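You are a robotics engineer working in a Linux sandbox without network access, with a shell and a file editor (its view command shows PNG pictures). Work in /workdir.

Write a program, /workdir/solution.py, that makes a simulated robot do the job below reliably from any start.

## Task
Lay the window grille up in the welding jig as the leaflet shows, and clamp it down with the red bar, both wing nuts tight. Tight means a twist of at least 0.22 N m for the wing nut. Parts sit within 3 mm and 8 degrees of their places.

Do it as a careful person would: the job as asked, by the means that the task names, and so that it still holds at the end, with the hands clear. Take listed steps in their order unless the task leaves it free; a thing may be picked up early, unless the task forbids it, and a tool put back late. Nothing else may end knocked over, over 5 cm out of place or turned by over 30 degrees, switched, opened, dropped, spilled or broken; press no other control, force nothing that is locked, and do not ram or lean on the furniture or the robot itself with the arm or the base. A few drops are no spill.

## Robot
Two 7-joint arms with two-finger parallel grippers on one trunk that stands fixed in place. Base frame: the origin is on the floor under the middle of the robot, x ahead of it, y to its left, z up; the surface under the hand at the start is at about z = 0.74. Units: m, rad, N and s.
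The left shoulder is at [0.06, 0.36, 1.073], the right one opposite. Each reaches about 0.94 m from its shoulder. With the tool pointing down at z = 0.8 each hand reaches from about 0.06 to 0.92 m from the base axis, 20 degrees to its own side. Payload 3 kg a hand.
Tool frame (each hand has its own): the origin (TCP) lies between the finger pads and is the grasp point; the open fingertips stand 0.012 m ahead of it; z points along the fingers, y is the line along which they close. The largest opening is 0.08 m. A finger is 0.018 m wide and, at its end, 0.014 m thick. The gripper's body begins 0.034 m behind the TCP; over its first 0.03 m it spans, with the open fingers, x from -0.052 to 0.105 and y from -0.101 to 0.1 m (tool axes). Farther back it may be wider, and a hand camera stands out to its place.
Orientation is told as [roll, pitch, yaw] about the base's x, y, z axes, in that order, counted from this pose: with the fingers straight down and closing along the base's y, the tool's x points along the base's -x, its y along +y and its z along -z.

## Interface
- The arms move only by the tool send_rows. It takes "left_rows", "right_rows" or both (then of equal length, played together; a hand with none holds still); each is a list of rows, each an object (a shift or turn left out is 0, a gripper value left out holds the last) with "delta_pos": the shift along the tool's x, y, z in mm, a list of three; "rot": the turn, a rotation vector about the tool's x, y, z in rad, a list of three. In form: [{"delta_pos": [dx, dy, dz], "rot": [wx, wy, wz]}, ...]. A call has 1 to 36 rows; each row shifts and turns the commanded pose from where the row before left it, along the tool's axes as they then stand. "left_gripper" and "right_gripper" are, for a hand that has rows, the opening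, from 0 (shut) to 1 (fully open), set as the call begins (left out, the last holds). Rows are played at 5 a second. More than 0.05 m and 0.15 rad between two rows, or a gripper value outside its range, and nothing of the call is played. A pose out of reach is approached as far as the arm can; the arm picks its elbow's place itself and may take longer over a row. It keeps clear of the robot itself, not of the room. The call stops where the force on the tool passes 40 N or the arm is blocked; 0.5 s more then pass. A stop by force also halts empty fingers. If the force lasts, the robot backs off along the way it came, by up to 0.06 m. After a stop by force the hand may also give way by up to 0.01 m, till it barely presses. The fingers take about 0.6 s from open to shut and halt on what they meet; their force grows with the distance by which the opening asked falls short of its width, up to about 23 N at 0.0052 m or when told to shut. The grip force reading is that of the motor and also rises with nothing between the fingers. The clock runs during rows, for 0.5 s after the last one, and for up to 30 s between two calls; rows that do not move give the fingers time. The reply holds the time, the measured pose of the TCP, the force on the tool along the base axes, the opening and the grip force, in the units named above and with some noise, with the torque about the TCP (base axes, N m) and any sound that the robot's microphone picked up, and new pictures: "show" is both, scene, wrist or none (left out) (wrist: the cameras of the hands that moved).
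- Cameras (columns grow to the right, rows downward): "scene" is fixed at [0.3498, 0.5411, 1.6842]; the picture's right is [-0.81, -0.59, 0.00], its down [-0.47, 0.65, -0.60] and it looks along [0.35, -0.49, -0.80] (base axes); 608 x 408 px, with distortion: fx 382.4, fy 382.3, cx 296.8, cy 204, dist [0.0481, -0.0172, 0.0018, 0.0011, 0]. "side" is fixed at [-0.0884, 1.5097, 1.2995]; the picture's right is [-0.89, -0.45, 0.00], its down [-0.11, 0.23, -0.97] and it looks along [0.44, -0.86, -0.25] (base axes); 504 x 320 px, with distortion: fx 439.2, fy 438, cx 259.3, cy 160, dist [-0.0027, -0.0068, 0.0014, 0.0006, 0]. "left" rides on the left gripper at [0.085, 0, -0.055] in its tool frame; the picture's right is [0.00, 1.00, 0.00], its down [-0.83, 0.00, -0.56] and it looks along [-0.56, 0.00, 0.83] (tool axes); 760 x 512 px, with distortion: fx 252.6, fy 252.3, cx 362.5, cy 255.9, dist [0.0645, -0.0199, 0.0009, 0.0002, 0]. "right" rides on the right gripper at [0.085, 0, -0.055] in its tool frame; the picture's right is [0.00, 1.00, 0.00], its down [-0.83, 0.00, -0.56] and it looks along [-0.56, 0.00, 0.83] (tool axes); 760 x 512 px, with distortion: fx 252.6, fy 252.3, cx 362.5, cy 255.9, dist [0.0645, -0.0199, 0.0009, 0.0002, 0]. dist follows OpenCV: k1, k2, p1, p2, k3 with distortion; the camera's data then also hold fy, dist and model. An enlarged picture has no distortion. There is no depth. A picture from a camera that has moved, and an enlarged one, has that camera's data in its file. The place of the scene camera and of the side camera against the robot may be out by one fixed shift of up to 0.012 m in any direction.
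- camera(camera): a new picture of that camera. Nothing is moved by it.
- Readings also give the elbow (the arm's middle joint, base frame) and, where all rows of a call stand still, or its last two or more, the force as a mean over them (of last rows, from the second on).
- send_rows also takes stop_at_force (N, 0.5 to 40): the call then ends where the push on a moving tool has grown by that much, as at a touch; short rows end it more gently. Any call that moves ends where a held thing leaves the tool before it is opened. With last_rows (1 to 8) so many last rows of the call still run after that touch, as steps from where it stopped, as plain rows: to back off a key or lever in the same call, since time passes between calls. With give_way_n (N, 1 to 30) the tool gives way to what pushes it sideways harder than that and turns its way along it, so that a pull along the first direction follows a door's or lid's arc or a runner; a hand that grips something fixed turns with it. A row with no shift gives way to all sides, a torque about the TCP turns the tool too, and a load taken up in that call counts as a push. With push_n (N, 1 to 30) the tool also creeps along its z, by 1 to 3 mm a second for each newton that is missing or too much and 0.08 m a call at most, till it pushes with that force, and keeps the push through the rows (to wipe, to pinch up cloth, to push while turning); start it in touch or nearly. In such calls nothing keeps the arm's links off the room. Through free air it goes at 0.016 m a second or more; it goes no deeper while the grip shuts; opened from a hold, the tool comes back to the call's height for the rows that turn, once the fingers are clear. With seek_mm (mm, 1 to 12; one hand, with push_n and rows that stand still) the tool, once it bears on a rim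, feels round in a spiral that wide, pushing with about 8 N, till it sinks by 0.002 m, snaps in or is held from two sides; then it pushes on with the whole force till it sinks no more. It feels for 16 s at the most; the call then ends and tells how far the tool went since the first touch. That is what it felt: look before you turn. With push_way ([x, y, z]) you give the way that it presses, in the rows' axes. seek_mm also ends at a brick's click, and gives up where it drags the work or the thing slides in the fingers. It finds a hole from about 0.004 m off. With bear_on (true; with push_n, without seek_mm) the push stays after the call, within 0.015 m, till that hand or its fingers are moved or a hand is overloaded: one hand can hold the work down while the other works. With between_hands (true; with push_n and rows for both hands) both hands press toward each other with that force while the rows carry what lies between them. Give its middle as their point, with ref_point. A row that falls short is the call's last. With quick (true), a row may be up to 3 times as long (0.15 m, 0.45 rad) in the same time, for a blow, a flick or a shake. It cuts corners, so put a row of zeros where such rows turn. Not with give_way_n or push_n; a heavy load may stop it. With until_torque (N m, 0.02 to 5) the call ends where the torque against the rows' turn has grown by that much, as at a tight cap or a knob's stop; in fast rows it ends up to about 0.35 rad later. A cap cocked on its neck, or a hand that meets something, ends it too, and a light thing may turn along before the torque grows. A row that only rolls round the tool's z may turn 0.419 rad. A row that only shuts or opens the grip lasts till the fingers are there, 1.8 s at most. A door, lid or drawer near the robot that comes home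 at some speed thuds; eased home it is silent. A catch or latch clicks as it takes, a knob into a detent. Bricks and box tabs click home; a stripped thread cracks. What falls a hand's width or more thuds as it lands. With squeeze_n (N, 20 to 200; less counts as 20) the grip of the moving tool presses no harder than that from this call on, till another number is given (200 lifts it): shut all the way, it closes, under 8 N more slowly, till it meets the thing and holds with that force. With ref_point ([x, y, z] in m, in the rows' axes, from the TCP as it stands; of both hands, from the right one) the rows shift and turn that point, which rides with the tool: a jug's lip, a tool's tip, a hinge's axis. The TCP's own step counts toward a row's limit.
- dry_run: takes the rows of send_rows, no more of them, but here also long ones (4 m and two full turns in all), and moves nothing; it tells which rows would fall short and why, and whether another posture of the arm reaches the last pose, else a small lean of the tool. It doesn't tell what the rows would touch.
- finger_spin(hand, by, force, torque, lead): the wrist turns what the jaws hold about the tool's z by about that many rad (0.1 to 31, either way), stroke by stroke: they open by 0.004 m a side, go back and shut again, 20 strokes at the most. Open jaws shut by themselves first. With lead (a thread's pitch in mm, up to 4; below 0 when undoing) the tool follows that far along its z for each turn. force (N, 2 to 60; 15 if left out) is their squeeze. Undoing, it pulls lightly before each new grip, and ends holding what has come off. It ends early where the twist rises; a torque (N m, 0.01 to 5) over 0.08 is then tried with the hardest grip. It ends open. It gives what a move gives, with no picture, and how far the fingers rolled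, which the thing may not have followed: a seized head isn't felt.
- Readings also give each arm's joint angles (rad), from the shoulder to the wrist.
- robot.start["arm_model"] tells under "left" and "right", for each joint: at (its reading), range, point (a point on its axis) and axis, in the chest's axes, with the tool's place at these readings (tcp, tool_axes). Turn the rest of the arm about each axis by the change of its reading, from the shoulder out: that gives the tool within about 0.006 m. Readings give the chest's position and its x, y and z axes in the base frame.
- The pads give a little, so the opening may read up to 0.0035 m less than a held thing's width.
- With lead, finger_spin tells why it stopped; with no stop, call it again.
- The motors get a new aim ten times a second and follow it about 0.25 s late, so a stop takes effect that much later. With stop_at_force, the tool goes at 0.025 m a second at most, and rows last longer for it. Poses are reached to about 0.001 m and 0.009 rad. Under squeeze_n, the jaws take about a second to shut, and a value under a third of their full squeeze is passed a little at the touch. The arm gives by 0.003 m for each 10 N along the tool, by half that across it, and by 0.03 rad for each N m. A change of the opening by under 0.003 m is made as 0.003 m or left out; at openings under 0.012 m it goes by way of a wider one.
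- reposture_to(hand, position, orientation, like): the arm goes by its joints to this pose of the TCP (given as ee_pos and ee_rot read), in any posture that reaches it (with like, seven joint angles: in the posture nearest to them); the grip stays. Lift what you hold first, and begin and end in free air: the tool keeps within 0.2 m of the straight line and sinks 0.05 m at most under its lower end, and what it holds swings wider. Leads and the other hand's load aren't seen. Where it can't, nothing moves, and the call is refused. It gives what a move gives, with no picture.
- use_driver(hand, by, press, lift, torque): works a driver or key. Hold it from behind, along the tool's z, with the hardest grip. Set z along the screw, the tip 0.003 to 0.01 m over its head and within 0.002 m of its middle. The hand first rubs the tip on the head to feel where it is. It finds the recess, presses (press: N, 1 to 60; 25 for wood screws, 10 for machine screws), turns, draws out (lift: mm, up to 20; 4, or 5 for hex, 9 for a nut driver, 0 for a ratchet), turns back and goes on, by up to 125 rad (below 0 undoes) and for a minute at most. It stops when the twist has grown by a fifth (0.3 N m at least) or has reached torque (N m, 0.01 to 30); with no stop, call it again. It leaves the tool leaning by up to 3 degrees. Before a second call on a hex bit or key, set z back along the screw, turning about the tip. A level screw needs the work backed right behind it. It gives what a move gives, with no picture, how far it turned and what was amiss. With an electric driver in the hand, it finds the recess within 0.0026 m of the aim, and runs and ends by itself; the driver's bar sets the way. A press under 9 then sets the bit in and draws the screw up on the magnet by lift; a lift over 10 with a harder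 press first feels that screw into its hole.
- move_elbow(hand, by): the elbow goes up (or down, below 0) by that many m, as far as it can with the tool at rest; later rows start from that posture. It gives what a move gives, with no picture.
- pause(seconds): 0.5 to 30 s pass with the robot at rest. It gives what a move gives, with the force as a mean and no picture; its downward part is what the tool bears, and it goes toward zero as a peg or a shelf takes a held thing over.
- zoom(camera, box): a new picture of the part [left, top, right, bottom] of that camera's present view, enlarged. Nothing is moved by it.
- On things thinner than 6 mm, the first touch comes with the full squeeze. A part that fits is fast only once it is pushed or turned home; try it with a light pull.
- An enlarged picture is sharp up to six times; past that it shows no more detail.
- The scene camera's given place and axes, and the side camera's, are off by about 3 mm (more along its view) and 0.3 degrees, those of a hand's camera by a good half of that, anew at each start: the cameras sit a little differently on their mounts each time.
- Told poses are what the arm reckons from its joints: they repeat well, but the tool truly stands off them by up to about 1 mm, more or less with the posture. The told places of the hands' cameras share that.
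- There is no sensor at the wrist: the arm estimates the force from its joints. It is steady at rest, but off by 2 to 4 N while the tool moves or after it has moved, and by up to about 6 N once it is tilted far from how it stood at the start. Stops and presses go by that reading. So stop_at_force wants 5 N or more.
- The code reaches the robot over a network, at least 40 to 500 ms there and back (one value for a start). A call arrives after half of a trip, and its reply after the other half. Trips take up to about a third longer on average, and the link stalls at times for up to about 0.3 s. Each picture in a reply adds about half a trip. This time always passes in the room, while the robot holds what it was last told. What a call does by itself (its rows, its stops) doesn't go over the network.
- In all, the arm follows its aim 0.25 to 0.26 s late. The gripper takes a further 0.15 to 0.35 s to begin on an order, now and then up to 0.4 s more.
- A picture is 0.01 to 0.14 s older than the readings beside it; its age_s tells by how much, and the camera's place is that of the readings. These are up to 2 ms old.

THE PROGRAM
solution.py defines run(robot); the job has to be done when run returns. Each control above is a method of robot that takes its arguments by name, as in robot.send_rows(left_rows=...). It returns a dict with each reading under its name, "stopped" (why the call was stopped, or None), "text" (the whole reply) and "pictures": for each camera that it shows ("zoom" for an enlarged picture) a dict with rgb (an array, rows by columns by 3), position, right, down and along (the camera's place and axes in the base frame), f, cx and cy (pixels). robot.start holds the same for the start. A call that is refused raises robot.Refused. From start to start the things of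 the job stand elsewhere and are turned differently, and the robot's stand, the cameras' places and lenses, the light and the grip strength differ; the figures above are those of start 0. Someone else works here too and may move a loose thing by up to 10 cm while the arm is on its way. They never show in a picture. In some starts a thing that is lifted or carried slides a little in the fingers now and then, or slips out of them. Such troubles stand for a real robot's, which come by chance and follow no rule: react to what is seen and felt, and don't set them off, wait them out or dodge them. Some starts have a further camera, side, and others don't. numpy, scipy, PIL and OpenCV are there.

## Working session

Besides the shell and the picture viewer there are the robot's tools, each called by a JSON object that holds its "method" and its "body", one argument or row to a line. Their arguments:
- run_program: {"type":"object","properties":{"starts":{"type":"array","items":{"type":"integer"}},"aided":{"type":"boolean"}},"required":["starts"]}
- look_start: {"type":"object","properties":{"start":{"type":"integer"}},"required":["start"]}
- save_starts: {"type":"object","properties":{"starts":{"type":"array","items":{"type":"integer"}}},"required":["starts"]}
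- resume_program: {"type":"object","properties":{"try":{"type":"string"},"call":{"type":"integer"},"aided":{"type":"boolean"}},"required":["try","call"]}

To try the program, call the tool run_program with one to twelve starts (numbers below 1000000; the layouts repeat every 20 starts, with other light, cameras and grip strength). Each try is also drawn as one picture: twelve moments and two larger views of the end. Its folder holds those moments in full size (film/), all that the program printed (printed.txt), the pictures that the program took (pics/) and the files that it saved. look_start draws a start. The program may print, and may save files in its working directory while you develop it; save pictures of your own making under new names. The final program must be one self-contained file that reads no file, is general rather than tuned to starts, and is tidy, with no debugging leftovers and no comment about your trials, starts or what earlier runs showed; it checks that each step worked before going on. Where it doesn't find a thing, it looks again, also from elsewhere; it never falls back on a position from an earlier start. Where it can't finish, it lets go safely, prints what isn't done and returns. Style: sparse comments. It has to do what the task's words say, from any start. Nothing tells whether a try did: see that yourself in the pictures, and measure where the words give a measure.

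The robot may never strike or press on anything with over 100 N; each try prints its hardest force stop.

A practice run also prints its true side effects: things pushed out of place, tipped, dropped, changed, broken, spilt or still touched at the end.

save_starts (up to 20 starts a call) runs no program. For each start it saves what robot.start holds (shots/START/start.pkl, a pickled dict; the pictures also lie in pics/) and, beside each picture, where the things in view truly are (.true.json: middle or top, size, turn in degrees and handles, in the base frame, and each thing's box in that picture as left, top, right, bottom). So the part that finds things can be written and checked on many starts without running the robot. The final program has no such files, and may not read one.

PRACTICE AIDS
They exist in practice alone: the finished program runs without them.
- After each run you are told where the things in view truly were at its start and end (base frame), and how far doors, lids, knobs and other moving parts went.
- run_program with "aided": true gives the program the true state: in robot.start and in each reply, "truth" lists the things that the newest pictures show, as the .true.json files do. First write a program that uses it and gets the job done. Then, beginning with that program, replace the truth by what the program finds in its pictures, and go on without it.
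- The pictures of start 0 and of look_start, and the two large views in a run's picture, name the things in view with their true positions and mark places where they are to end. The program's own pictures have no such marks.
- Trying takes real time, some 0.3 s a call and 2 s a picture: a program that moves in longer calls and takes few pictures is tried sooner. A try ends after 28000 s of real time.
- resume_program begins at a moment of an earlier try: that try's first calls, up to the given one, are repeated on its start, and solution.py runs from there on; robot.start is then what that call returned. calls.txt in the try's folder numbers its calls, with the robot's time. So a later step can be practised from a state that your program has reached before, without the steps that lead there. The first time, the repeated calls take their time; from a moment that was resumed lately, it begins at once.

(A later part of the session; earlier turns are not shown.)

```bash
cd /workdir && sed -n 292,306p src/50_job.py; cat src/20_vision.py; cat x_dev.py; cat mk.sh lg.sh mo.py
```

```text
        stages = [(-2.5, 20, 3), (-2.5, 11, 3), (1.3, 11, 3), (1.3, 6.5, 0), (0, 6.5, 0)]
        arm.go(*[moved(goal, (heel * along + UP * up) * MM, np.cross(UP, heel) * tilt * DEG) @ inv(arm.load.pose)
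                 for along, up, tilt in stages], speed=0.01, stop_at_force=25)

    def lay(self, plan):
        """Brings the held part over its place, lines it up by sight and lowers it."""
        arm, shape = plan.arm, plan.part.shape
        rim = STUD_HEIGHT * MM if shape in (CLAMP, NUT) else 12 * MM
        hover = raised(plan.goal, self.jig[2, 3] + rim + 5 * MM - apply(plan.goal, shape.corners)[:, 2].min())
        shown = moved(hover, (-18 * MM * (shape is CLAMP), 0, 3 * MM))
        self.travel(arm, raised(shown, 4 * MM) @ inv(arm.load.pose))
        for _ in range(4):
            self.sight_load(arm)
            if max(gap(shape, arm.tool @ arm.load.pose, shown)) < 2.5 * MM:
                break


# ---------------------------------------------------------------- vision

class View:
    """A picture with its camera; mount corrects the camera's told pose."""

    def __init__(self, picture, mount=np.eye(4)):
        self.rgb = np.ascontiguousarray(picture['rgb'], np.float32)
        axes = np.c_[picture['right'], picture['down'], picture['along']]
        self.pose = pose(picture['position'], Rotation.from_matrix(axes).as_rotvec()) @ mount
        self.focal = np.array([picture['f'], picture.get('fy', picture['f'])])
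        self.centre = np.array([picture['cx'], picture['cy']]) - 0.5
        self.dist = picture.get('dist')
        self.size = np.array(self.rgb.shape[1::-1])
        self.log = np.log(cv2.GaussianBlur(self.rgb, (0, 0), 0.8) + 20)
        self.slope = [cv2.Sobel(self.log, -1, i, 1 - i, scale=1 / 8) for i in (1, 0)]
        self.hidden = self.blank()

    @property
    def eye(self):
        return self.pose[:3, 3]

    def blank(self):
        return np.zeros(self.rgb.shape[:2], np.uint8)

    def project(self, points):
        q = (np.asarray(points) - self.eye) @ self.pose[:3, :3]
        p = np.clip(q[..., :2] / np.maximum(q[..., 2:], 5 * MM), -20, 20)
        if self.dist is not None:
            k1, k2, p1, p2, k3 = self.dist
            r2 = np.minimum((p ** 2).sum(-1, keepdims=True), 4)
            p = p * (1 + k1 * r2 + k2 * r2 ** 2 + k3 * r2 ** 3 + 2 * (p @ [p2, p1])[..., None]) + r2 * [p2, p1]
        return p * self.focal + self.centre

    def on_level(self, pixels, z):
        p = (np.asarray(pixels) - self.centre) / self.focal
        ray = p @ self.pose[:3, :2].T + self.pose[:3, 2]
        return self.eye + ray * (z - self.eye[2]) / np.minimum(ray[..., 2:], -1e-3)

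    def scale(self, point):
        """Pixels per metre."""
        return self.focal[0] / np.maximum((point - self.eye) @ self.pose[:3, 2], 0.02)

    def shows(self, pixels, hidden=None):
        inside = ((pixels > 3) & (pixels < self.size - 4)).all(-1)
        cell = np.where(inside[..., None], pixels + 0.5, 0).astype(int)
        return inside & ((self.hidden if hidden is None else hidden)[cell[..., 1], cell[..., 0]] == 0)

    def cover(self, things, margin=0):
        """The pixels that these (prisms, pose) pairs cover."""
        mask = self.blank()
        for prisms, T in things:
            for prism in prisms:
                low, high = ([np.round(self.project(apply(T, rim)) * 4).astype(np.int32) for rim in prism.rims(z)]
                             for z in (prism.z0, prism.z1))
                for cap in (low, high):
                    cv2.fillPoly(mask, cap, 1, shift=2)
                for a, b in zip(low, high):
                    for quad in np.stack([a, b, np.roll(b, 1, 0), np.roll(a, 1, 0)], 1):
                        cv2.fillConvexPoly(mask, quad, 1, shift=2)
        return cv2.dilate(mask, np.ones((2 * margin + 1,) * 2, np.uint8))


def sample(image, pixels):
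    """The image's values at an (n, m, 2) array of pixels."""
    return cv2.remap(image, np.ascontiguousarray(pixels, np.float32), None, cv2.INTER_LINEAR)


Lines = collections.namedtuple('Lines', 'chosen pixels normal scale reach offset strength')


def find_lines(marks, T, view, hidden, span):
    """Looks across each visible mark for its line in the picture."""
    keep = marks.seen_from(apply(inv(T), view.eye)) & view.shows(view.project(apply(T, marks.points)), hidden)
    if keep.sum() < 3:
        return None
    points, ridge = marks.points[keep], marks.ridge[keep]
    world = apply(T, points)
    pixels = view.project(world)
    tangent = unit(view.project(apply(T, points + marks.tangents[keep] * 0.1 * MM)) - pixels)
    normal = tangent @ [[0, 1], [-1, 0]]
    scale = view.scale(world)
    reach = np.maximum(span * scale, 2.0)
    steps = np.linspace(-1, 1, 2 * int(np.clip(reach.max(), 5, 30)) + 1)
    probe = pixels[:, None] + normal[:, None] * (reach[:, None] * steps)[..., None]
    probes = [probe + (tangent * k * np.maximum(0.4 * MM * scale, 0.7)[:, None])[:, None] for k in (-1, 0, 1)]
    gx, gy = (sum(sample(g, p) for p in probes) / 3 for g in view.slope)
    nx, ny = normal.T[:, :, None, None]
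    response = norm(gx * nx + gy * ny) - norm(gy * nx - gx * ny)
    if ridge.any():
        side = (normal * np.maximum(0.7 * MM * scale, 1.5)[:, None])[:, None]
        red = np.ascontiguousarray(view.log[..., 0])
        left, middle, right = (sum(sample(red, p + k * side) for p in probes) / 3 for k in (-1, 0, 1))
        response = np.where(ridge[:, None], (middle - (left + right) / 2 - 0.4 * np.abs(left - right)) / 4, response)
    a, b, c = response[:, :-2], response[:, 1:-1], response[:, 2:]
    peaks = (b >= a) & (b > c) & (b > 0.014)
    best = np.where(peaks, np.sqrt(np.abs(b)) * np.exp(-1.2 * steps[1:-1] ** 2), 0).argmax(1)
    rows = np.arange(len(best))
    a, b, c = a[rows, best], b[rows, best], c[rows, best]
    offset = (steps[best + 1] + (steps[1] - steps[0]) * (a - c) / np.minimum(2 * (a - 2 * b + c), -1e-9)) * reach
    found = peaks[rows, best]
    offset = np.where(found, offset, reach)
    return Lines(keep, pixels + normal * offset[:, None], normal, scale, reach, offset, found * np.clip(b / 0.04, 0, 1))


@dataclass
class Fit:
    pose: np.ndarray
    score: float
    count: int


def fit(marks, T, views, sigma, spans=(2.5, 1.2, 0.7), hidden=None, prior=None):
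    """Fits a pose to the lines in the views.

    sigma tells how far it may stray from the prior: mm along and degrees about the base's axes.
    The score is the share of the visible marks that lie on a line.
    """
    prior = T if prior is None else prior
    hidden = hidden or [view.hidden for view in views]
    stiffness = np.diag(1 / (np.array(sigma) * np.repeat([MM, DEG], 3)) ** 2)
    for span in spans:
        seen = [(view, find_lines(marks, T, view, mask, span * MM)) for view, mask in zip(views, hidden)]
        for slack in (1.0, 0.6, 0.35, 0.25):
            A = stiffness.copy()
            b = stiffness @ np.r_[prior[:3, 3] - T[:3, 3], turn_between(T, prior)]
            for view, lines in seen:
                if lines is None:
                    continue
                chosen, target, normal, scale, reach, _, strength = lines
                world = apply(T, marks.points[chosen])
                pixels = view.project(world)
                miss = ((target - pixels) * normal).sum(1)
                nudged = view.project(world[:, None] + np.eye(3) * 0.1 * MM) - pixels[:, None]
                J = (nudged * normal[:, None]).sum(2) / (0.1 * MM)
                J = np.c_[J, np.cross(world - T[:3, 3], J)]
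                weight = strength / (1 + (miss / (slack * reach)) ** 2) ** 2 / (1.5 ** 2 + (0.3 * MM * scale) ** 2)
                A += (J.T * weight) @ J
                b += (J.T * weight) @ miss
            step = np.linalg.solve(A, b)
            T = moved(T, step[:3], step[3:])
    hits, due, count = 0.0, 1e-6, 0
    for view, mask in zip(views, hidden):
        lines = find_lines(marks, T, view, mask, 0.6 * MM)
        if lines is not None:
            hit = (np.abs(lines.offset) < 0.6 * lines.reach) * np.minimum(2 * lines.strength, 1)
            outline = marks.outline_from(apply(inv(T), view.eye))[lines.chosen]
            hits, due, count = hits + hit.sum(), due + np.where(outline, 1, 0.3 + 0.7 * hit).sum(), count + len(hit)
    return Fit(T, hits / due, count)


import pickle,time,traceback
np.set_printoptions(precision=1,suppress=True,linewidth=200)
def dump(name,obj): pickle.dump(obj,open(name+'.pkl','wb'))
def pack(v): return dict(rgb=v.rgb.astype(np.uint8),position=v.eye,right=v.pose[:3,0],down=v.pose[:3,1],along=v.pose[:3,2],f=v.focal[0],cx=v.centre[0]+.5,cy=v.centre[1]+.5,hidden=v.hidden)
class Spy:
    n=0; truth=[]; elbow=0
    def __init__(s,r): s.r=r; s.start=r.start; s.Refused=r.Refused
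    def __getattr__(s,k):
        def f(**a):
            Spy.n+=1; r=getattr(s.r,k)(**a)
            if r.get('truth'): Spy.truth=r['truth']
            if 'right_elbow' in r:
                Spy.elbow=min(Spy.elbow,r['right_elbow'][1]); h='left' if 'left_rows' in a or a.get('hand')=='left' else 'right'
                builtins.print(Spy.n,k,h[0],r['time'],*[r[h+x] for x in ('_ee_pos','_ee_rot','_force','_torque','_width','_joint angles','_elbow')],r.get('stopped'),file=open('full.txt','a'))
            if r.get('stopped') or 'reach' in r['text'] or 'sound' in r['text']: print(f'    #{Spy.n} !',[l.replace('the force on the tool changed by as much as was asked','touch').split('; the comm')[0][:130] for l in r['text'].split('\n') if 'reach' in l or 'stopped' in l or 'sound' in l])
            return r
        return f
def rel(A,B): return f'{(A[:3,3]-B[:3,3])*1e3}{turn_between(B,A)/DEG}'
def wrap(cls,name,after):
    f=getattr(cls,name)
    def g(self,*a,**k):
        r=f(self,*a,**k); t=after(self,r,*a,**k)
        if t: print(f'  #{Spy.n} {name}',t)
        return r
    setattr(cls,name,g)
def desc(p):
    if not p: return 'none'
    H=p.hold
    return f'{p.arm.name[0]} c{p.cost:.1f} at{p.part.at*1e3} t{tilt_of(p.part.pose)/DEG:.0f} g{p.grip.point[0]:.0f}/{p.grip.angle:.0f}/{p.grip.width:.0f} o{p.opening*1e3:.0f} tcp{H[2,3]*1e3:.0f} p{np.arcsin(H[2,0])/DEG:.0f} roll{tilt_of(p.goal)/DEG:.0f} sl{p.arm.slack(p.goal@H)*1e3:.0f}'
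def draw(v,things,name):
    im=(255*(v.rgb[:,:,::-1]/255)**.7).astype(np.uint8).copy()
    for sh,T in things:
        for u in v.project(apply(T,sh.points[sh.seen_from(apply(inv(T),v.eye))])): cv2.circle(im,tuple(np.round(np.clip(u,-9,2000)*4).astype(int).tolist()),4,(0,0,255),-1,shift=2)
    cv2.putText(im,name,(5,22),0,.8,(0,255,255),2); cv2.imwrite(name+'.jpg',im)
def note(view,shape,guess,found): draw(view,[(shape,found)],view.file); dump(view.file,dict(pack(view),shape=shape.name,guess=guess,found=found))
_track=track; quiet=[0]
def track(shape,poses,view,*a,**k):
    r=_track(shape,poses,view,*a,**k)
    if not quiet[0]: print(f'  #{Spy.n} track {r.score:.2f}',rel(r.pose,poses[len(poses)//2])); note(view,shape,poses[len(poses)//2],r.pose)
    return r
_again=find_again
def find_again(part,view):
    quiet[0]=1; r=_again(part,view); quiet[0]=0
    print(f'  #{Spy.n} again {r.score:.2f}',rel(r.pose,part.pose),true_of(part.shape,part.at)); note(view,part.shape,part.pose,r.pose); return r
_correct=Arm.correct
def correct(self,view,error): Spy.corr=rel(error@flat(*self.tool[:3,3]),flat(*self.tool[:3,3])); _correct(self,view,error)
Arm.correct=correct
def a_look(s,v,*a,**k): Spy.view=v; v.file=f'o{Spy.n:04d}'
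wrap(Arm,'look',a_look)
def true_of(shape,at):
    c=[t for t in Spy.truth if shape.name in t['name']]
    if not c: return ''
    t=min(c,key=lambda t:norm(t['centre']-at)); return f"true {t['centre']} y{t['yaw']} t{t['tilt']}"
def a_inspect(s,r,arm,shape,place):
    p=r[0]
    draw(Spy.view,[(shape,p.pose)],f'o{Spy.n:04d}'); dump(f'o{Spy.n:04d}',dict(pack(Spy.view),shape=shape.name,guess=place,found=p.pose)); return f'{r[1]*1e3:.1f} {p.score:.2f} {rel(p.pose,place)} '+true_of(shape,p.at)
def a_observe(s,r,spot,*a):
    draw(Spy.view,[(p.shape,p.pose) for p in s.loose],f'o{Spy.n:04d}'); dump(f'o{Spy.n:04d}',dict(pack(Spy.view),jig=s.jig,placed=[(p.shape.name,p.pose) for p in s.placed]))
    return ' '.join(f'{p.shape.name[:2]}{p.score*100:.0f}'+(f'/t{tilt_of(p.pose)/DEG:.0f}' if tilt_of(p.pose)>.02 else '') for p in s.loose)
wrap(Job,'inspect',a_inspect); wrap(Job,'observe',a_observe)
wrap(Job,'register',lambda s,r,*a: f'{r.score:.2f} n{r.count} {rel(r.pose,s.jig)}' if r.score<.7 or r.count<80 or norm(r.pose[:3,3]-s.jig[:3,3])>.0015 else '')
_pick=Job.pick
def pick(s,plan): print(f'  #{Spy.n} pick',desc(plan),'to',plan.goal[:2,3]*1e3); _pick(s,plan)
Job.pick=pick
wrap(Arm,'grip',lambda s,r,o: f'{s.width*1e3:.1f}' if o==0 else '')
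wrap(Job,'lower',lambda s,r,arm,final,*a: f'{r} {rel(arm.tool,final)} F{arm.force} w{arm.width*1e3:.1f} partz {((arm.tool@arm.load.pose)[2,3]-s.jig[2,3])*1e3:.1f}')
def state(j): return dict(n=Spy.n,jig=j.jig,cloth=j.cloth,loose=[(p.shape.name,p.pose,p.score,getattr(p.view,'file',None)) for p in j.loose],placed=[(p.shape.name,p.pose,p.score) for p in j.placed],arms=[(a.mount,a.frame,a.bias) for a in j.arms])
def restore(j,f):
    d=pickle.load(open(f,'rb')); N={s.name:s for s in SHAPES}; j.jig,j.cloth=d['jig'],d['cloth']; Spy.n+=d['n']
    def vw(o):
        import glob,os
        fs=[g for g in sorted(glob.glob('/workdir/runs/*_'+f.split('/')[-2].split('_')[1]+f'/{o}.pkl')) if os.path.dirname(g)<=os.path.dirname(f)]
        p=pickle.load(open(fs[-1],'rb')); v=View(p); v.hidden=p['hidden']; v.file=o; return v
    j.loose,j.placed=([Part(N[e[0]],e[1],e[2],vw(e[3]) if len(e)>3 and e[3] else None) for e in d[k]] for k in ('loose','placed'))
    for a,(m,f,b) in zip(j.arms,d['arms']): a.mount,a.frame,a.bias=m,f,b; a.read(a.reply)
_fill=Job.fill
def fill(s,shape,place):
    print(f'#{Spy.n} == {len(s.placed)} {shape.name} cpu{time.process_time():.0f}'); dump(f'state{Spy.n}',state(s)); _fill(s,shape,place)
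Job.fill=fill
def go(j,limit,survey=False):
    count=[0]; _init=Mishap.__init__
    def init(s,what,spot=None):
        count[0]+=1
        if count[0]>limit: raise Unfinished(what)
        _init(s,what,spot)
    Mishap.__init__=init
    try:
        if survey: j.find_jig(); j.survey()
        j.assemble(); j.clear_hands(); print('DONE',Spy.n,'mishaps',count[0],f'elbow {Spy.elbow-j.jig[1,3]+.605:.3f} cpu {time.process_time():.0f}')
    except Exception as e: dump(f'state{Spy.n}',state(j)); print('UNFINISHED',Spy.n,repr(e),'' if isinstance(e,Unfinished) else traceback.format_exc()[-600:])
_tighten=Job.tighten
def tighten(s,place): print(f'#{Spy.n} == tighten'); dump(f'state{Spy.n}',state(s)); _tighten(s,place)
Job.tighten=tighten
wrap(Arm,'reposture',lambda s,r,q:f'{s.angles}')
wrap(Job,'shove',lambda s,r,p:f'c{p.cost:.1f} above {p.from_above} {(p.end-p.start)[:3,3]*1e3} '+true_of(p.part.shape,p.end[:3,3]))
wrap(Job,'review',lambda s,r,*a:f'{len(s.placed)}')
import builtins
def print(*a):
    builtins.print(*a,file=open('log.txt','a'))
    if str(a[0]).startswith(('DONE','UNFIN')): builtins.print(*a)
#!/bin/sh
# mk.sh LIMIT [RUN CALL] [extra statement]
cd /workdir
if [ -z "$2" ]; then echo "def run(robot): go(Job(Spy(robot)),$1,True)" | cat x_dev.py - > x_test.py
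else echo "def run(robot): j=Job(Spy(robot)); restore(j,'/workdir/runs/$2/state$3.pkl'); ${4:-pass}; go(j,$1)" | cat x_dev.py - > x_test.py; fi
sh build.sh x_test.py; python -c "import solution"
#!/bin/sh
# lg.sh RUN [context]: the lines before each mishap
sed -e 's/out of reach, approached as far as the arm can: //' -e 's/  */ /g' -e 's/\[ /[/g' -e 's/; trying again/ !!/' /workdir/runs/$1/log.txt | grep -v "touch'\]" | grep -B${2:-3} '!!\|UNFIN\|DONE' | cut -c1-150
# mo.py cols width run:call ...
from dev import *
import sys
fs=[]
for a in sys.argv[3:]:
    r,cs=a.split(':'); r=r.replace('s','_start'); fs+=[f'runs/{r}/o{int(c):04d}.jpg' for c in cs.split(',')]
montage(fs,int(sys.argv[1]),int(sys.argv[2]),g=1)
```

```bash
cd /workdir && cat src/25_detect.py
```

```text
# ---------------------------------------------------------------- finding things

ENOUGH_COLOUR = {'iron': 0.75, 'red': 0.7, 'brass': 0.55, 'steel': 0.4}


@dataclass(eq=False)
class Part:
    shape: Shape
    pose: np.ndarray
    score: float = 1.0
    view: View = None

    @property
    def at(self):
        return self.pose[:3, 3]

    @property
    def merit(self):
        """A part seen aslant is more easily mistaken."""
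        return self.score - 0.6 * (1 - unit(self.view.eye - self.at)[2]) if self.view else 0.0

    def distance(self, points):
        return self.shape.distance(apply(inv(self.pose), points))


def outside(box, q):
    """How far the points lie outside a rectangle of the jig's frame."""
    return np.maximum(box[0] - q[..., :2], q[..., :2] - box[1]).max(-1)


def ground(q, shrink=0.0):
    return np.where(outside(PLATE, q) < -shrink, 0, np.where(outside(BOARD, q) < -shrink, BOARD_TOP, TABLE_TOP))


def set_down(shape, T, jig):
    q = apply(inv(jig) @ T, shape.points)
    return moved(T, UP * (ground(q) - q[:, 2]).max())


def heights_on_ray(shape, T, view, jig):
    """The poses along the line of sight in which the part meets the ground, its edges taken as up to 3 mm off."""
    poses = np.tile(T, (90, 1, 1))
    poses[:, :3, 3] = view.on_level(view.project(T[:3, 3]), T[2, 3] + np.linspace(20, -25, 90)[:, None] * MM)
    q = apply_each(inv(jig) @ poses, shape.points[::2])
    return [poses[k] for k in {(ground(q, shrink) > q[..., 2]).any(1).argmax() for shrink in (0, 3 * MM)}]


def tilt_of(T):
    return np.arccos(np.clip(T[2, 2], -1, 1))


def levelled(T):
    return moved(T, turn=lean_onto(T[:3, 2], UP))


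def face_up(shape, T):
    return max((T @ S for S in shape.symmetries), key=lambda U: round(U[2, 2], 6))


def ramp(values, low, high):
    return np.clip((values - low) / (high - low), 0, 1)


def is_blue(log):
    return (log[..., 2] - log[..., 0] > 0.15) & (log[..., 1] - log[..., 0] > 0.1) & (log[..., 2] - log[..., 1] > -0.02)


def is_green(log):
    return (log[..., 1] - log[..., 0] > 0.2) & (log[..., 1] - log[..., 2] > 0.06)


def colour_maps(view, jig):
    """For each colour of part, how much each pixel looks like it."""
    scale = view.scale(view.on_level(view.size / 2, jig[2, 3]))

    def square(size):
        return np.ones((int(size * scale) | 1,) * 2, np.uint8)

    def without(extremes, layer, size):
        return cv2.morphologyEx(cv2.GaussianBlur(layer, (0, 0), 2), extremes, square(size))

    red, yellow, light = view.log[..., 0] - view.log[..., 1], view.log[..., 1] - view.log[..., 2], view.log.max(2)
    blue, cloth = is_blue(view.log), cv2.dilate(is_green(view.log).astype(np.uint8), square(3 * MM)) > 0
    free = (view.hidden == 0) & ~cloth & (view.cover([([LEAFLET_AREA], jig)]) == 0)
    v, u = (index[::37] for index in np.nonzero(free & ~blue))
    on_table = outside(BOARD, apply(inv(jig), view.on_level(np.c_[u, v], jig[2, 3] + BOARD_TOP))) > 0
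    warm = red + yellow
    wood = max(np.percentile(np.r_[yellow[v, u] + 0.12 * on_table, 0.3], 60), 0.25)
    table = max(np.percentile(np.r_[warm[v, u] - 0.12 * ~on_table, 0.35], 60), 0.22)
    light = np.where(cloth, np.median(light), light)
    darker = without(cv2.MORPH_CLOSE, light, 0.07) - light
    plain = ramp(red, -0.2, -0.1) * ramp(red, 0.36, 0.24) * ramp(yellow, wood + 0.1, wood - 0.05)
    cooler, on_plate = without(cv2.MORPH_CLOSE, warm, 0.04) - warm, cv2.dilate(blue.astype(np.uint8), square(0.04))
    grey = np.maximum(ramp(cooler, 0.08, 0.2), on_plate)
    grey = grey * plain * ramp(warm - table, -0.04, -0.14) * ramp(warm - table, -0.58, -0.48)
    grey = cv2.morphologyEx(grey.astype(np.float32), cv2.MORPH_OPEN, square(2 * MM))
    around = cv2.medianBlur(view.rgb[::6, ::6].mean(2).astype(np.uint8), int(0.015 * scale) | 1)
    glare = view.log.mean(2) - np.log(cv2.resize(around, tuple(view.size)) + 20.0)
    dull = plain * ramp(-glare, 0.08, 0.16) * ramp(cooler, 0.03, 0.08) * ramp(warm, -0.05, 0.05) * (1 - on_plate)
    maps = {'iron': np.maximum(plain * ramp(darker, 0.25, 0.55), grey),
            'steel': np.maximum(grey, 0.55 * dull) * ramp(darker, 1.0, 0.7) * (view.cover([(POSTS, jig)], 2) == 0),
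            'brass': np.maximum(ramp(yellow, wood + 0.08, wood + 0.18),
                                ramp(glare, 0.1, 0.2) * ramp(light, 5.42, 5.52) * ramp(yellow, 0.0, 0.06)),
            'red': ramp(red - without(cv2.MORPH_OPEN, red, 0.05), 0.04, 0.09) * ramp(red - yellow, 0.06, 0.15)}
    return {colour: (m * free).astype(np.float32) for colour, m in maps.items()}


@functools.lru_cache(3)
def edge_maps(view, spread):
    """For eight directions, whether an edge runs across it within so many pixels."""
    maps = []
    for angle in np.arange(8) * np.pi / 8:
        c, s = np.float32(np.cos(angle)), np.float32(np.sin(angle))
        edge = norm(view.slope[0] * c + view.slope[1] * s) - 1.5 * norm(view.slope[1] * c - view.slope[0] * s)
        across = np.zeros((3, 3), np.uint8)
        for k in (-1, 0, 1):
            across[1 + round(k * s), 1 + round(k * c)] = 1
        edge = ramp(edge, 0.008, 0.04) * (edge >= cv2.dilate(edge, across))
        edge = cv2.dilate(edge, np.ones((2 * max(round(spread), 1) + 1,) * 2, np.uint8))
        maps.append(cv2.GaussianBlur(edge, (0, 0), max(spread / 2, 0.6)))
    return np.array(maps)


def edge_pixels(shape, poses, view, chosen):
    """Where these marks fall in the picture, and the direction across each."""
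    points = shape.points[chosen]
    a, b = (view.project(apply_each(poses, p)) for p in (points, points + shape.tangents[chosen] * MM))
    return a, np.round(np.arctan2((b - a)[..., 1], (b - a)[..., 0]) / (np.pi / 8) + 4).astype(int) % 8


@functools.cache
def few_marks(shape, eye, count):
    seen = np.flatnonzero(shape.seen_from(np.array(eye)))
    return seen[np.linspace(0, len(seen) - 1, count).astype(int)]


def marks_for(shape, T, view, count):
    eye = (view.eye - T[:3, 3]) @ T[:3, :3]
    cell = 0.04 if norm(eye) > 0.2 else 0.02
    return few_marks(shape, tuple(np.round(eye / cell) * cell), count)


@functools.cache
def toppled(shape):
    """The turns in which the part can rest other than on its face."""
    hull = ConvexHull(shape.corners)
    heights = -(hull.equations[:, :3] @ shape.body.mean(0) + hull.equations[:, 3])
    downs = [-UP]
    for i in np.argsort(heights):
        down = hull.equations[i, :3]
        foot = shape.body.mean(0) + down * heights[i]
        if (hull.equations @ np.r_[foot, 1]).max() < 0.1 * MM and all(
                other @ S[:3, :3] @ down < 0.94 for other in downs for S in shape.symmetries):
            downs.append(down)
    return [pose(turn=lean_onto(down, -UP)) for down in downs[1:]]


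def leans(shape, spot, jig):
    """The ways in which a part at this spot may lean."""
    q = apply(inv(jig), spot)
    ways = [s * np.eye(3)[i] for i in (0, 1) for s, edge in zip((-1, 1), BOARD[:, i])
            if -12 * MM < s * (q[i] - edge) and outside(BOARD, q) < shape.radius + 5 * MM]
    if len(ways) == 2:
        ways.append(unit(ways[0] + ways[1]))
    angles = (15, 28, 40) if shape.radius < 0.028 else (15,) if shape.radius < 0.06 else ()
    return [np.eye(4)] + [pose(turn=np.cross(UP, jig[:3, :3] @ way) * a * DEG) for way in ways for a in angles]


def match(shape, view, colour, edges, box, jig, rests):
    """The resting poses in which the shape best matches the picture, its middle within the box of pixels."""
    x, y, w, h = box
    middle = np.array([x + w // 2, y + h // 2])
    spot = view.on_level(middle, jig[2, 3])
    scale = view.scale(spot)
    if max(w, h) > 0.18 * view.focal[0]:
        halves = ([(x, y, w // 2, h), (x + w // 2, y, w - w // 2, h)] if w > h else
                  [(x, y, w, h // 2), (x, y + h // 2, w, h - h // 2)])
        return [found for half in halves for found in match(shape, view, colour, edges, half, jig, rests)]
    poses = []
    for rest in rests:
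        upright = rest[2, 2] > 0.99
        period = 2 * np.pi / (sum(S[2, 2] > 0.99 for S in shape.symmetries) if upright else 1)
        spins = np.array([flat(0, 0, 0, yaw) for yaw in np.arange(0, period, 2.2 * MM / shape.radius)])
        poses += [pose(spot) @ lean @ spins @ rest for lean in (leans(shape, spot, jig) if upright else [np.eye(4)])]
    poses = np.concatenate(poses)
    q = apply_each(inv(jig) @ poses, shape.points[::3])
    poses[:, :3, 3] = view.on_level(middle, spot[2] + (ground(q) - q[..., 2]).max(1, keepdims=True))

    def cells(pixels):
        return np.round(pixels).astype(int) @ [1, view.size[0]]

    stride = max(round(1.6 * MM * scale), 1)
    places = lattice(np.arange(x, x + w, stride), np.arange(y, y + h, stride))
    at, body = cells(places), cells(view.project(apply_each(poses, shape.sparse[:40])) - middle)
    i, j = np.nonzero(sum(colour.take(at[:, None] + body[:, k], mode='clip') for k in range(6))
                      > 4.2 * ENOUGH_COLOUR[shape.colour])
    tint = colour.take(at[i, None] + body[j], mode='clip').mean(1) / ENOUGH_COLOUR[shape.colour]
    i, j, tint = i[tint > 0.8], j[tint > 0.8], tint[tint > 0.8]
    if not len(i):
        return []
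    used, j = np.unique(j, return_inverse=True)
    poses = poses[used]
    pixels, layer = edge_pixels(shape, poses, view, np.array([marks_for(shape, T, view, 70) for T in poses]))
    outline = cells(pixels - middle) + layer * colour.size
    scores = edges.take(at[i, None] + outline[j], mode='clip').mean(1) * np.minimum(tint, 1.1)
    found = []
    while len(found) < 3 and scores.max() > 0.35:
        k = scores.argmax()
        T = poses[j[k]].copy()
        T[:3, 3] = view.on_level(places[i[k]], T[2, 3])
        found.append((scores[k], T))
        apart = np.abs(poses[:, :3, :3] - T[:3, :3]).max((1, 2)) * shape.radius
        scores[(norm(places[i] - places[i[k]]) < 0.25 * shape.radius * scale) & (apart[j] < 5 * MM)] = 0
    return found


def nudges(*ranges):
    """Steps along and about x, y and z; each range is a pair of limit and count."""
    steps = lattice(*(np.linspace(-limit, limit, count) for limit, count in ranges))
    poses = np.tile(np.eye(4), (len(steps), 1, 1))
    poses[:, :3, :3], poses[:, :3, 3] = Rotation.from_rotvec(steps[:, 3:]).as_matrix(), steps[:, :3]
    return poses


def about(T, steps):
    return pose(T[:3, 3]) @ steps @ pose(-T[:3, 3]) @ T


def best_of(shape, poses, view, edges):
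    """Of these poses, the one whose edges match the picture best."""
    middle = poses[len(poses) // 2]
    pixels, layer = edge_pixels(shape, poses, view, marks_for(shape, middle, view, 160))
    inside = view.shows(pixels)
    cell = np.where(inside[..., None], pixels + 0.5, 0).astype(int)
    scores = np.where(inside, edges[layer, cell[..., 1], cell[..., 0]], 0.3).mean(1)
    return poses[(scores - 0.5 * norm(poses[:, :3, 3] - middle[:3, 3])).argmax()]


def slid(shape, T, view, edges):
    """A bar shifted along its length to where its ends match."""
    return best_of(shape, T @ nudges((20 * MM, 67), *[(0, 1)] * 5), view, edges) if shape in BARS else T


def track(shape, poses, view, sigma):
    """Fits a part from the best of these poses."""
    edges = edge_maps(view, round(0.6 * MM * view.scale(poses[len(poses) // 2, :3, 3])))
    return fit(shape, slid(shape, best_of(shape, poses, view, edges), view, edges), [view], sigma, (1.5, 0.8, 0.5))


def find_again(part, view):
    """Fits a loose part in a close view. If it fits badly, it may lean otherwise or lie higher than it seemed."""
    shape, level = part.shape, tilt_of(part.pose) < DEG
    spin = (2 * MM / shape.radius, 5)
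    steps = nudges((5 * MM, 11), (5 * MM, 11), (0, 1) if level else (2 * MM, 3), (0, 1), (0, 1), spin)
    seen = track(shape, about(part.pose, steps), view, (3, 3, 0.5, 0.02, 0.02, 5) if level else (3, 3, 1, 4, 4, 5))
    if level and seen.score > (0.72 if shape in BARS else 0.85):
        return seen
    ray = unit(part.view.eye - part.at)
    axes = flat(0, 0, 0, yaw_of(part.pose))[:3, :2].T * [[24 * DEG], [min(24 * DEG, 12 * MM / shape.radius)]]
    steps = nudges((3 * MM, 5), (3 * MM, 5), (0, 1), (0, 1), (0, 1), (spin[0], 3))
    steps = np.concatenate([pose(ray * up * MM) @ steps for up in range(-4, 15, 3)])
    wide = max((track(shape, about(moved(part.pose, turn=tilt @ axes), steps), view, (3, 3, 2, 6, 6, 6))
                for tilt in lattice(*[np.linspace(-1, 1, 5)] * 2)), key=lambda result: result.score)
    if wide.score > max(seen.score + 0.06, 0.76):
        seen = wide
    elif level:
        return seen
    both = fit(shape, seen.pose, [view, part.view], (5, 5, 5, 6, 6, 6))
    return fit(shape, both.pose, [view], (3, 3, 0.3, 1, 1, 3), (1.2, 0.7)) if both.score > 0.65 else seen


def with_end_found(shape, T, view):
    """The bar shifted so that its nearer end lies on the first sharp edge across its top, or None."""
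    side, xs = np.sign(apply(inv(T), view.eye)[0]), np.arange(-14, 14, 0.1) * MM
    points = lattice(side * (shape.high[0] + xs), np.linspace(-4, 4, 17) * MM, [shape.high[2]])
    pixels = view.project(apply(T, points)).reshape(len(xs), -1, 2)
    profile = sample(view.log, pixels)
    step = norm(np.median(profile[6:] - profile[:-6], axis=1)) * view.shows(pixels[6:]).all(1)
    if step.max() < 0.06:
        return None
    first = (step > 0.06).argmax()
    return T @ pose((side * xs[3 + first + step[first:first + 7].argmax()], 0, 0))


def fit_resting(shape, T, view, jig, others=()):
    """Fits a part that lies somewhere; on clear, even ground it is taken to lie flat."""
    free = fit(shape, T, [view], (5, 5, 2, 6, 6, 10))
    up = max((free.pose[:3, :3] @ S[:3, :3] @ rest[2, :3] for S in shape.symmetries
              for rest in [np.eye(4)] + toppled(shape)), key=lambda z: z[2])
    level = min(heights_on_ray(shape, moved(free.pose, turn=lean_onto(up, UP)), view, jig), key=lambda U: U[2, 3])
    level = fit(shape, level, [view], (5, 5, 0.4, 0.02, 0.02, 10))
    q, own = apply(inv(jig) @ level.pose, shape.points), apply(level.pose, shape.body)
    borne = q[:, 2].min() < ground(q.mean(0), 2 * MM) + 3 * MM
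    clear = outside(PLATE, q).min() > 0 and all(p.distance(own).min() > 0 for p in others)
    return level if level.score > free.score - (0.25 if borne and clear else 0.04 if borne else 0) else free


def ripple(T, view):
    """How strongly the brightness comes and goes along the middle of a bar."""
    pixels = view.project(apply(T, lattice(np.arange(-45, 45) * MM, [0], [0])))
    light = sample(view.log, pixels[None])[0].mean(1)
    shown = view.shows(pixels)
    swings = np.abs(light[6:-6] - (light[:-12] + light[12:]) / 2)[shown[6:-6] & shown[:-12] & shown[12:]]
    return np.median(swings) if len(swings) else 0.0


def has_length(shape, T, view, colour):
    """Whether the colour reaches to both ends of the bar and no farther."""
    xs = shape.high[0] + np.r_[np.linspace(-20, -2, 10), np.linspace(3, 35, 10)] * MM
    points = np.array([lattice(side * xs, [0], [0]) for side in (1, -1)])
    within, beyond = sample(colour, view.project(apply(T, points))).reshape(2, 2, 10).mean(2).T
    return within.min() > 0.5 and beyond.max() < 0.85


def likeness(shape, T, view, colours):
    """How well the part's colour and texture show where it would lie, from 0 to 1."""
    pixels = view.project(apply(T, shape.sparse))
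    shown = view.shows(pixels)
    if shown.mean() < 0.85 or (shape in SQUARE_BARS and (ripple(T, view) > 0.06) != (shape is TWISTED)):
        return 0.0
    if shape in (RAIL, PLAIN) and not has_length(shape, T, view, colours['iron']):
        return 0.0
    return min(sample(colours[shape.colour], pixels[None, shown]).mean() / ENOUGH_COLOUR[shape.colour], 1) ** 2


def patches(view, mask, jig):
    """Boxes of pixels round the patches that are large enough for a part, with their extent."""
    mask = cv2.morphologyEx(mask.astype(np.uint8), cv2.MORPH_OPEN, np.ones((2, 2)))
    mask = cv2.morphologyEx(mask, cv2.MORPH_CLOSE, np.ones((7, 7)))
    for x, y, w, h, area in cv2.connectedComponentsWithStats(mask)[2][1:]:
        spot = view.on_level((x + w / 2, y + h / 2), jig[2, 3])
        scale = view.scale(spot)
        if 100 * MM ** 2 < area / scale ** 2 < 0.03 and outside(BOARD, apply(inv(jig), spot)) < 0.3:
            grow = int(6 * MM * scale)
            left, top = max(x - grow, 0), max(y - grow, 0)
            right, bottom = np.minimum((x + w + grow, y + h + grow), view.size)
            yield (left, top, right - left, bottom - top), np.hypot(w, h) / scale


def find_parts(view, jig, known=(), placed=(), shapes=SHAPES):
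    """The loose parts in a view from above. Known ones are looked for where they were first."""
    colours = colour_maps(view, jig)
    spread = MM * view.scale(view.on_level(view.size / 2, jig[2, 3]))
    rough, fine, parts, searched = edge_maps(view, 1.3 * spread), edge_maps(view, 0.5 * spread), [], set()

    def judged(shape, T):
        steps = nudges((2 * MM, 7), (2 * MM, 7), (0, 1), (0, 1), (0, 1), (1.6 * MM / shape.radius, 5))
        T = best_of(shape, about(T, steps), view, fine)
        if shape in BARS:
            T = slid(shape, T, view, fine)
        else:
            steps = nudges((1.5 * MM, 3), (1.5 * MM, 3), (0, 1), (10 * DEG, 5), (10 * DEG, 5), (0, 1))
            T = best_of(shape, about(T, steps), view, fine)
        result = fit_resting(shape, T, view, jig, [*parts, *placed])
        score = result.score * likeness(shape, result.pose, view, colours)
        return Part(shape, face_up(shape, result.pose), score, view)

    def accept(candidates):
        for part in sorted(candidates, key=lambda p: -p.score * p.shape.radius ** 0.4):
            own = apply(part.pose, part.shape.sparse)
            if part.score > 0.6 and all((p.distance(own) < MM).mean() < 0.1 for p in [*parts, *placed]):
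                parts.append(part)

    def search(shape, box, upright):
        found = match(shape, view, colours[shape.colour], rough, box, jig, [np.eye(4)] if upright else toppled(shape))
        found.sort(key=lambda pair: -pair[0])
        return [judged(shape, U) for score, T in found[:4] if score > 0.8 * found[0][0]
                for U in heights_on_ray(shape, T, view, jig)]

    accept([judged(p.shape, p.pose) for p in known if view.shows(view.project(p.at))])
    for upright, colour in itertools.product((True, True, False), ('red', 'iron', 'brass', 'steel')):
        taken = view.cover([(p.shape.prisms, p.pose) for p in [*parts, *placed]], round(4 * spread))
        for box, extent in patches(view, (colours[colour] > 0.5) & (taken == 0), jig):
            if (upright, colour, box) not in searched:
                searched.add((upright, colour, box))
                accept([part for shape in shapes
                        if shape.colour == colour and extent > shape.radius * (0.7 if shape is NUT else 1.3)
                        and (upright or (shape.radius < 0.06 and extent < 4 * shape.radius))
                        for part in search(shape, box, upright)])
    return parts


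def cloth_in(view, jig):
    """Points on the rag, at the height where it stops giving way."""
    grid = apply(jig, lattice(np.arange(-0.4, 0.4, 3 * MM), np.arange(-0.75, 0.75, 3 * MM), [TABLE_TOP + 26 * MM]))
    green = cv2.morphologyEx(is_green(view.log).astype(np.uint8), cv2.MORPH_OPEN, np.ones((9, 9), np.uint8))
    return grid[view.shows(view.project(grid), 1 - green)]


def plate_in(views, z, cell):
    """The blue plate as these views show it at height z: its middle, the yaw of its short side and its sides."""
    xs, ys = np.arange(0.25, 1.1, cell), np.arange(-0.7, 0.7, cell)
    grid = lattice(xs, ys, [z]).reshape(len(xs), len(ys), 3)
    blue = 0
    for view in views:
        pixels = view.project(grid)
        blue = blue + (is_blue(sample(view.log, pixels)) & view.shows(pixels)).astype(np.uint8)
    blue = cv2.morphologyEx((blue >= min(len(views), 2)).astype(np.uint8), cv2.MORPH_CLOSE, np.ones((5, 5)))
    blue = cv2.morphologyEx(blue, cv2.MORPH_OPEN, np.ones((5, 5)))
    outlines = cv2.findContours(np.ascontiguousarray(blue.T), cv2.RETR_EXTERNAL, cv2.CHAIN_APPROX_SIMPLE)[0]
    if not outlines:
        return None
    middle, sides, angle = cv2.minAreaRect(max(outlines, key=cv2.contourArea))
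    yaw = (angle + (90 if sides[0] > sides[1] else 0)) * DEG
    return np.r_[np.array(middle) * cell + [xs[0], ys[0]], z], yaw, np.sort(sides) * cell


def fit_jig(view, middle, yaw, sides):
    depth = np.sqrt(np.prod(PLATE[1] - PLATE[0]) / max(np.prod(sides), 1e-4))
    guesses = [flat(*(view.eye + (middle - view.eye) * k), yaw + turn) @ pose(-np.r_[PLATE.mean(0), 0])
               for turn in (0, np.pi) for k in (1, depth)]
    return max((fit(DRAWING, T, [view], (10, 10, 10, 0.01, 0.01, 3), (5, 2.5, 1.2, 0.7)) for T in guesses),
               key=lambda result: result.score)
```

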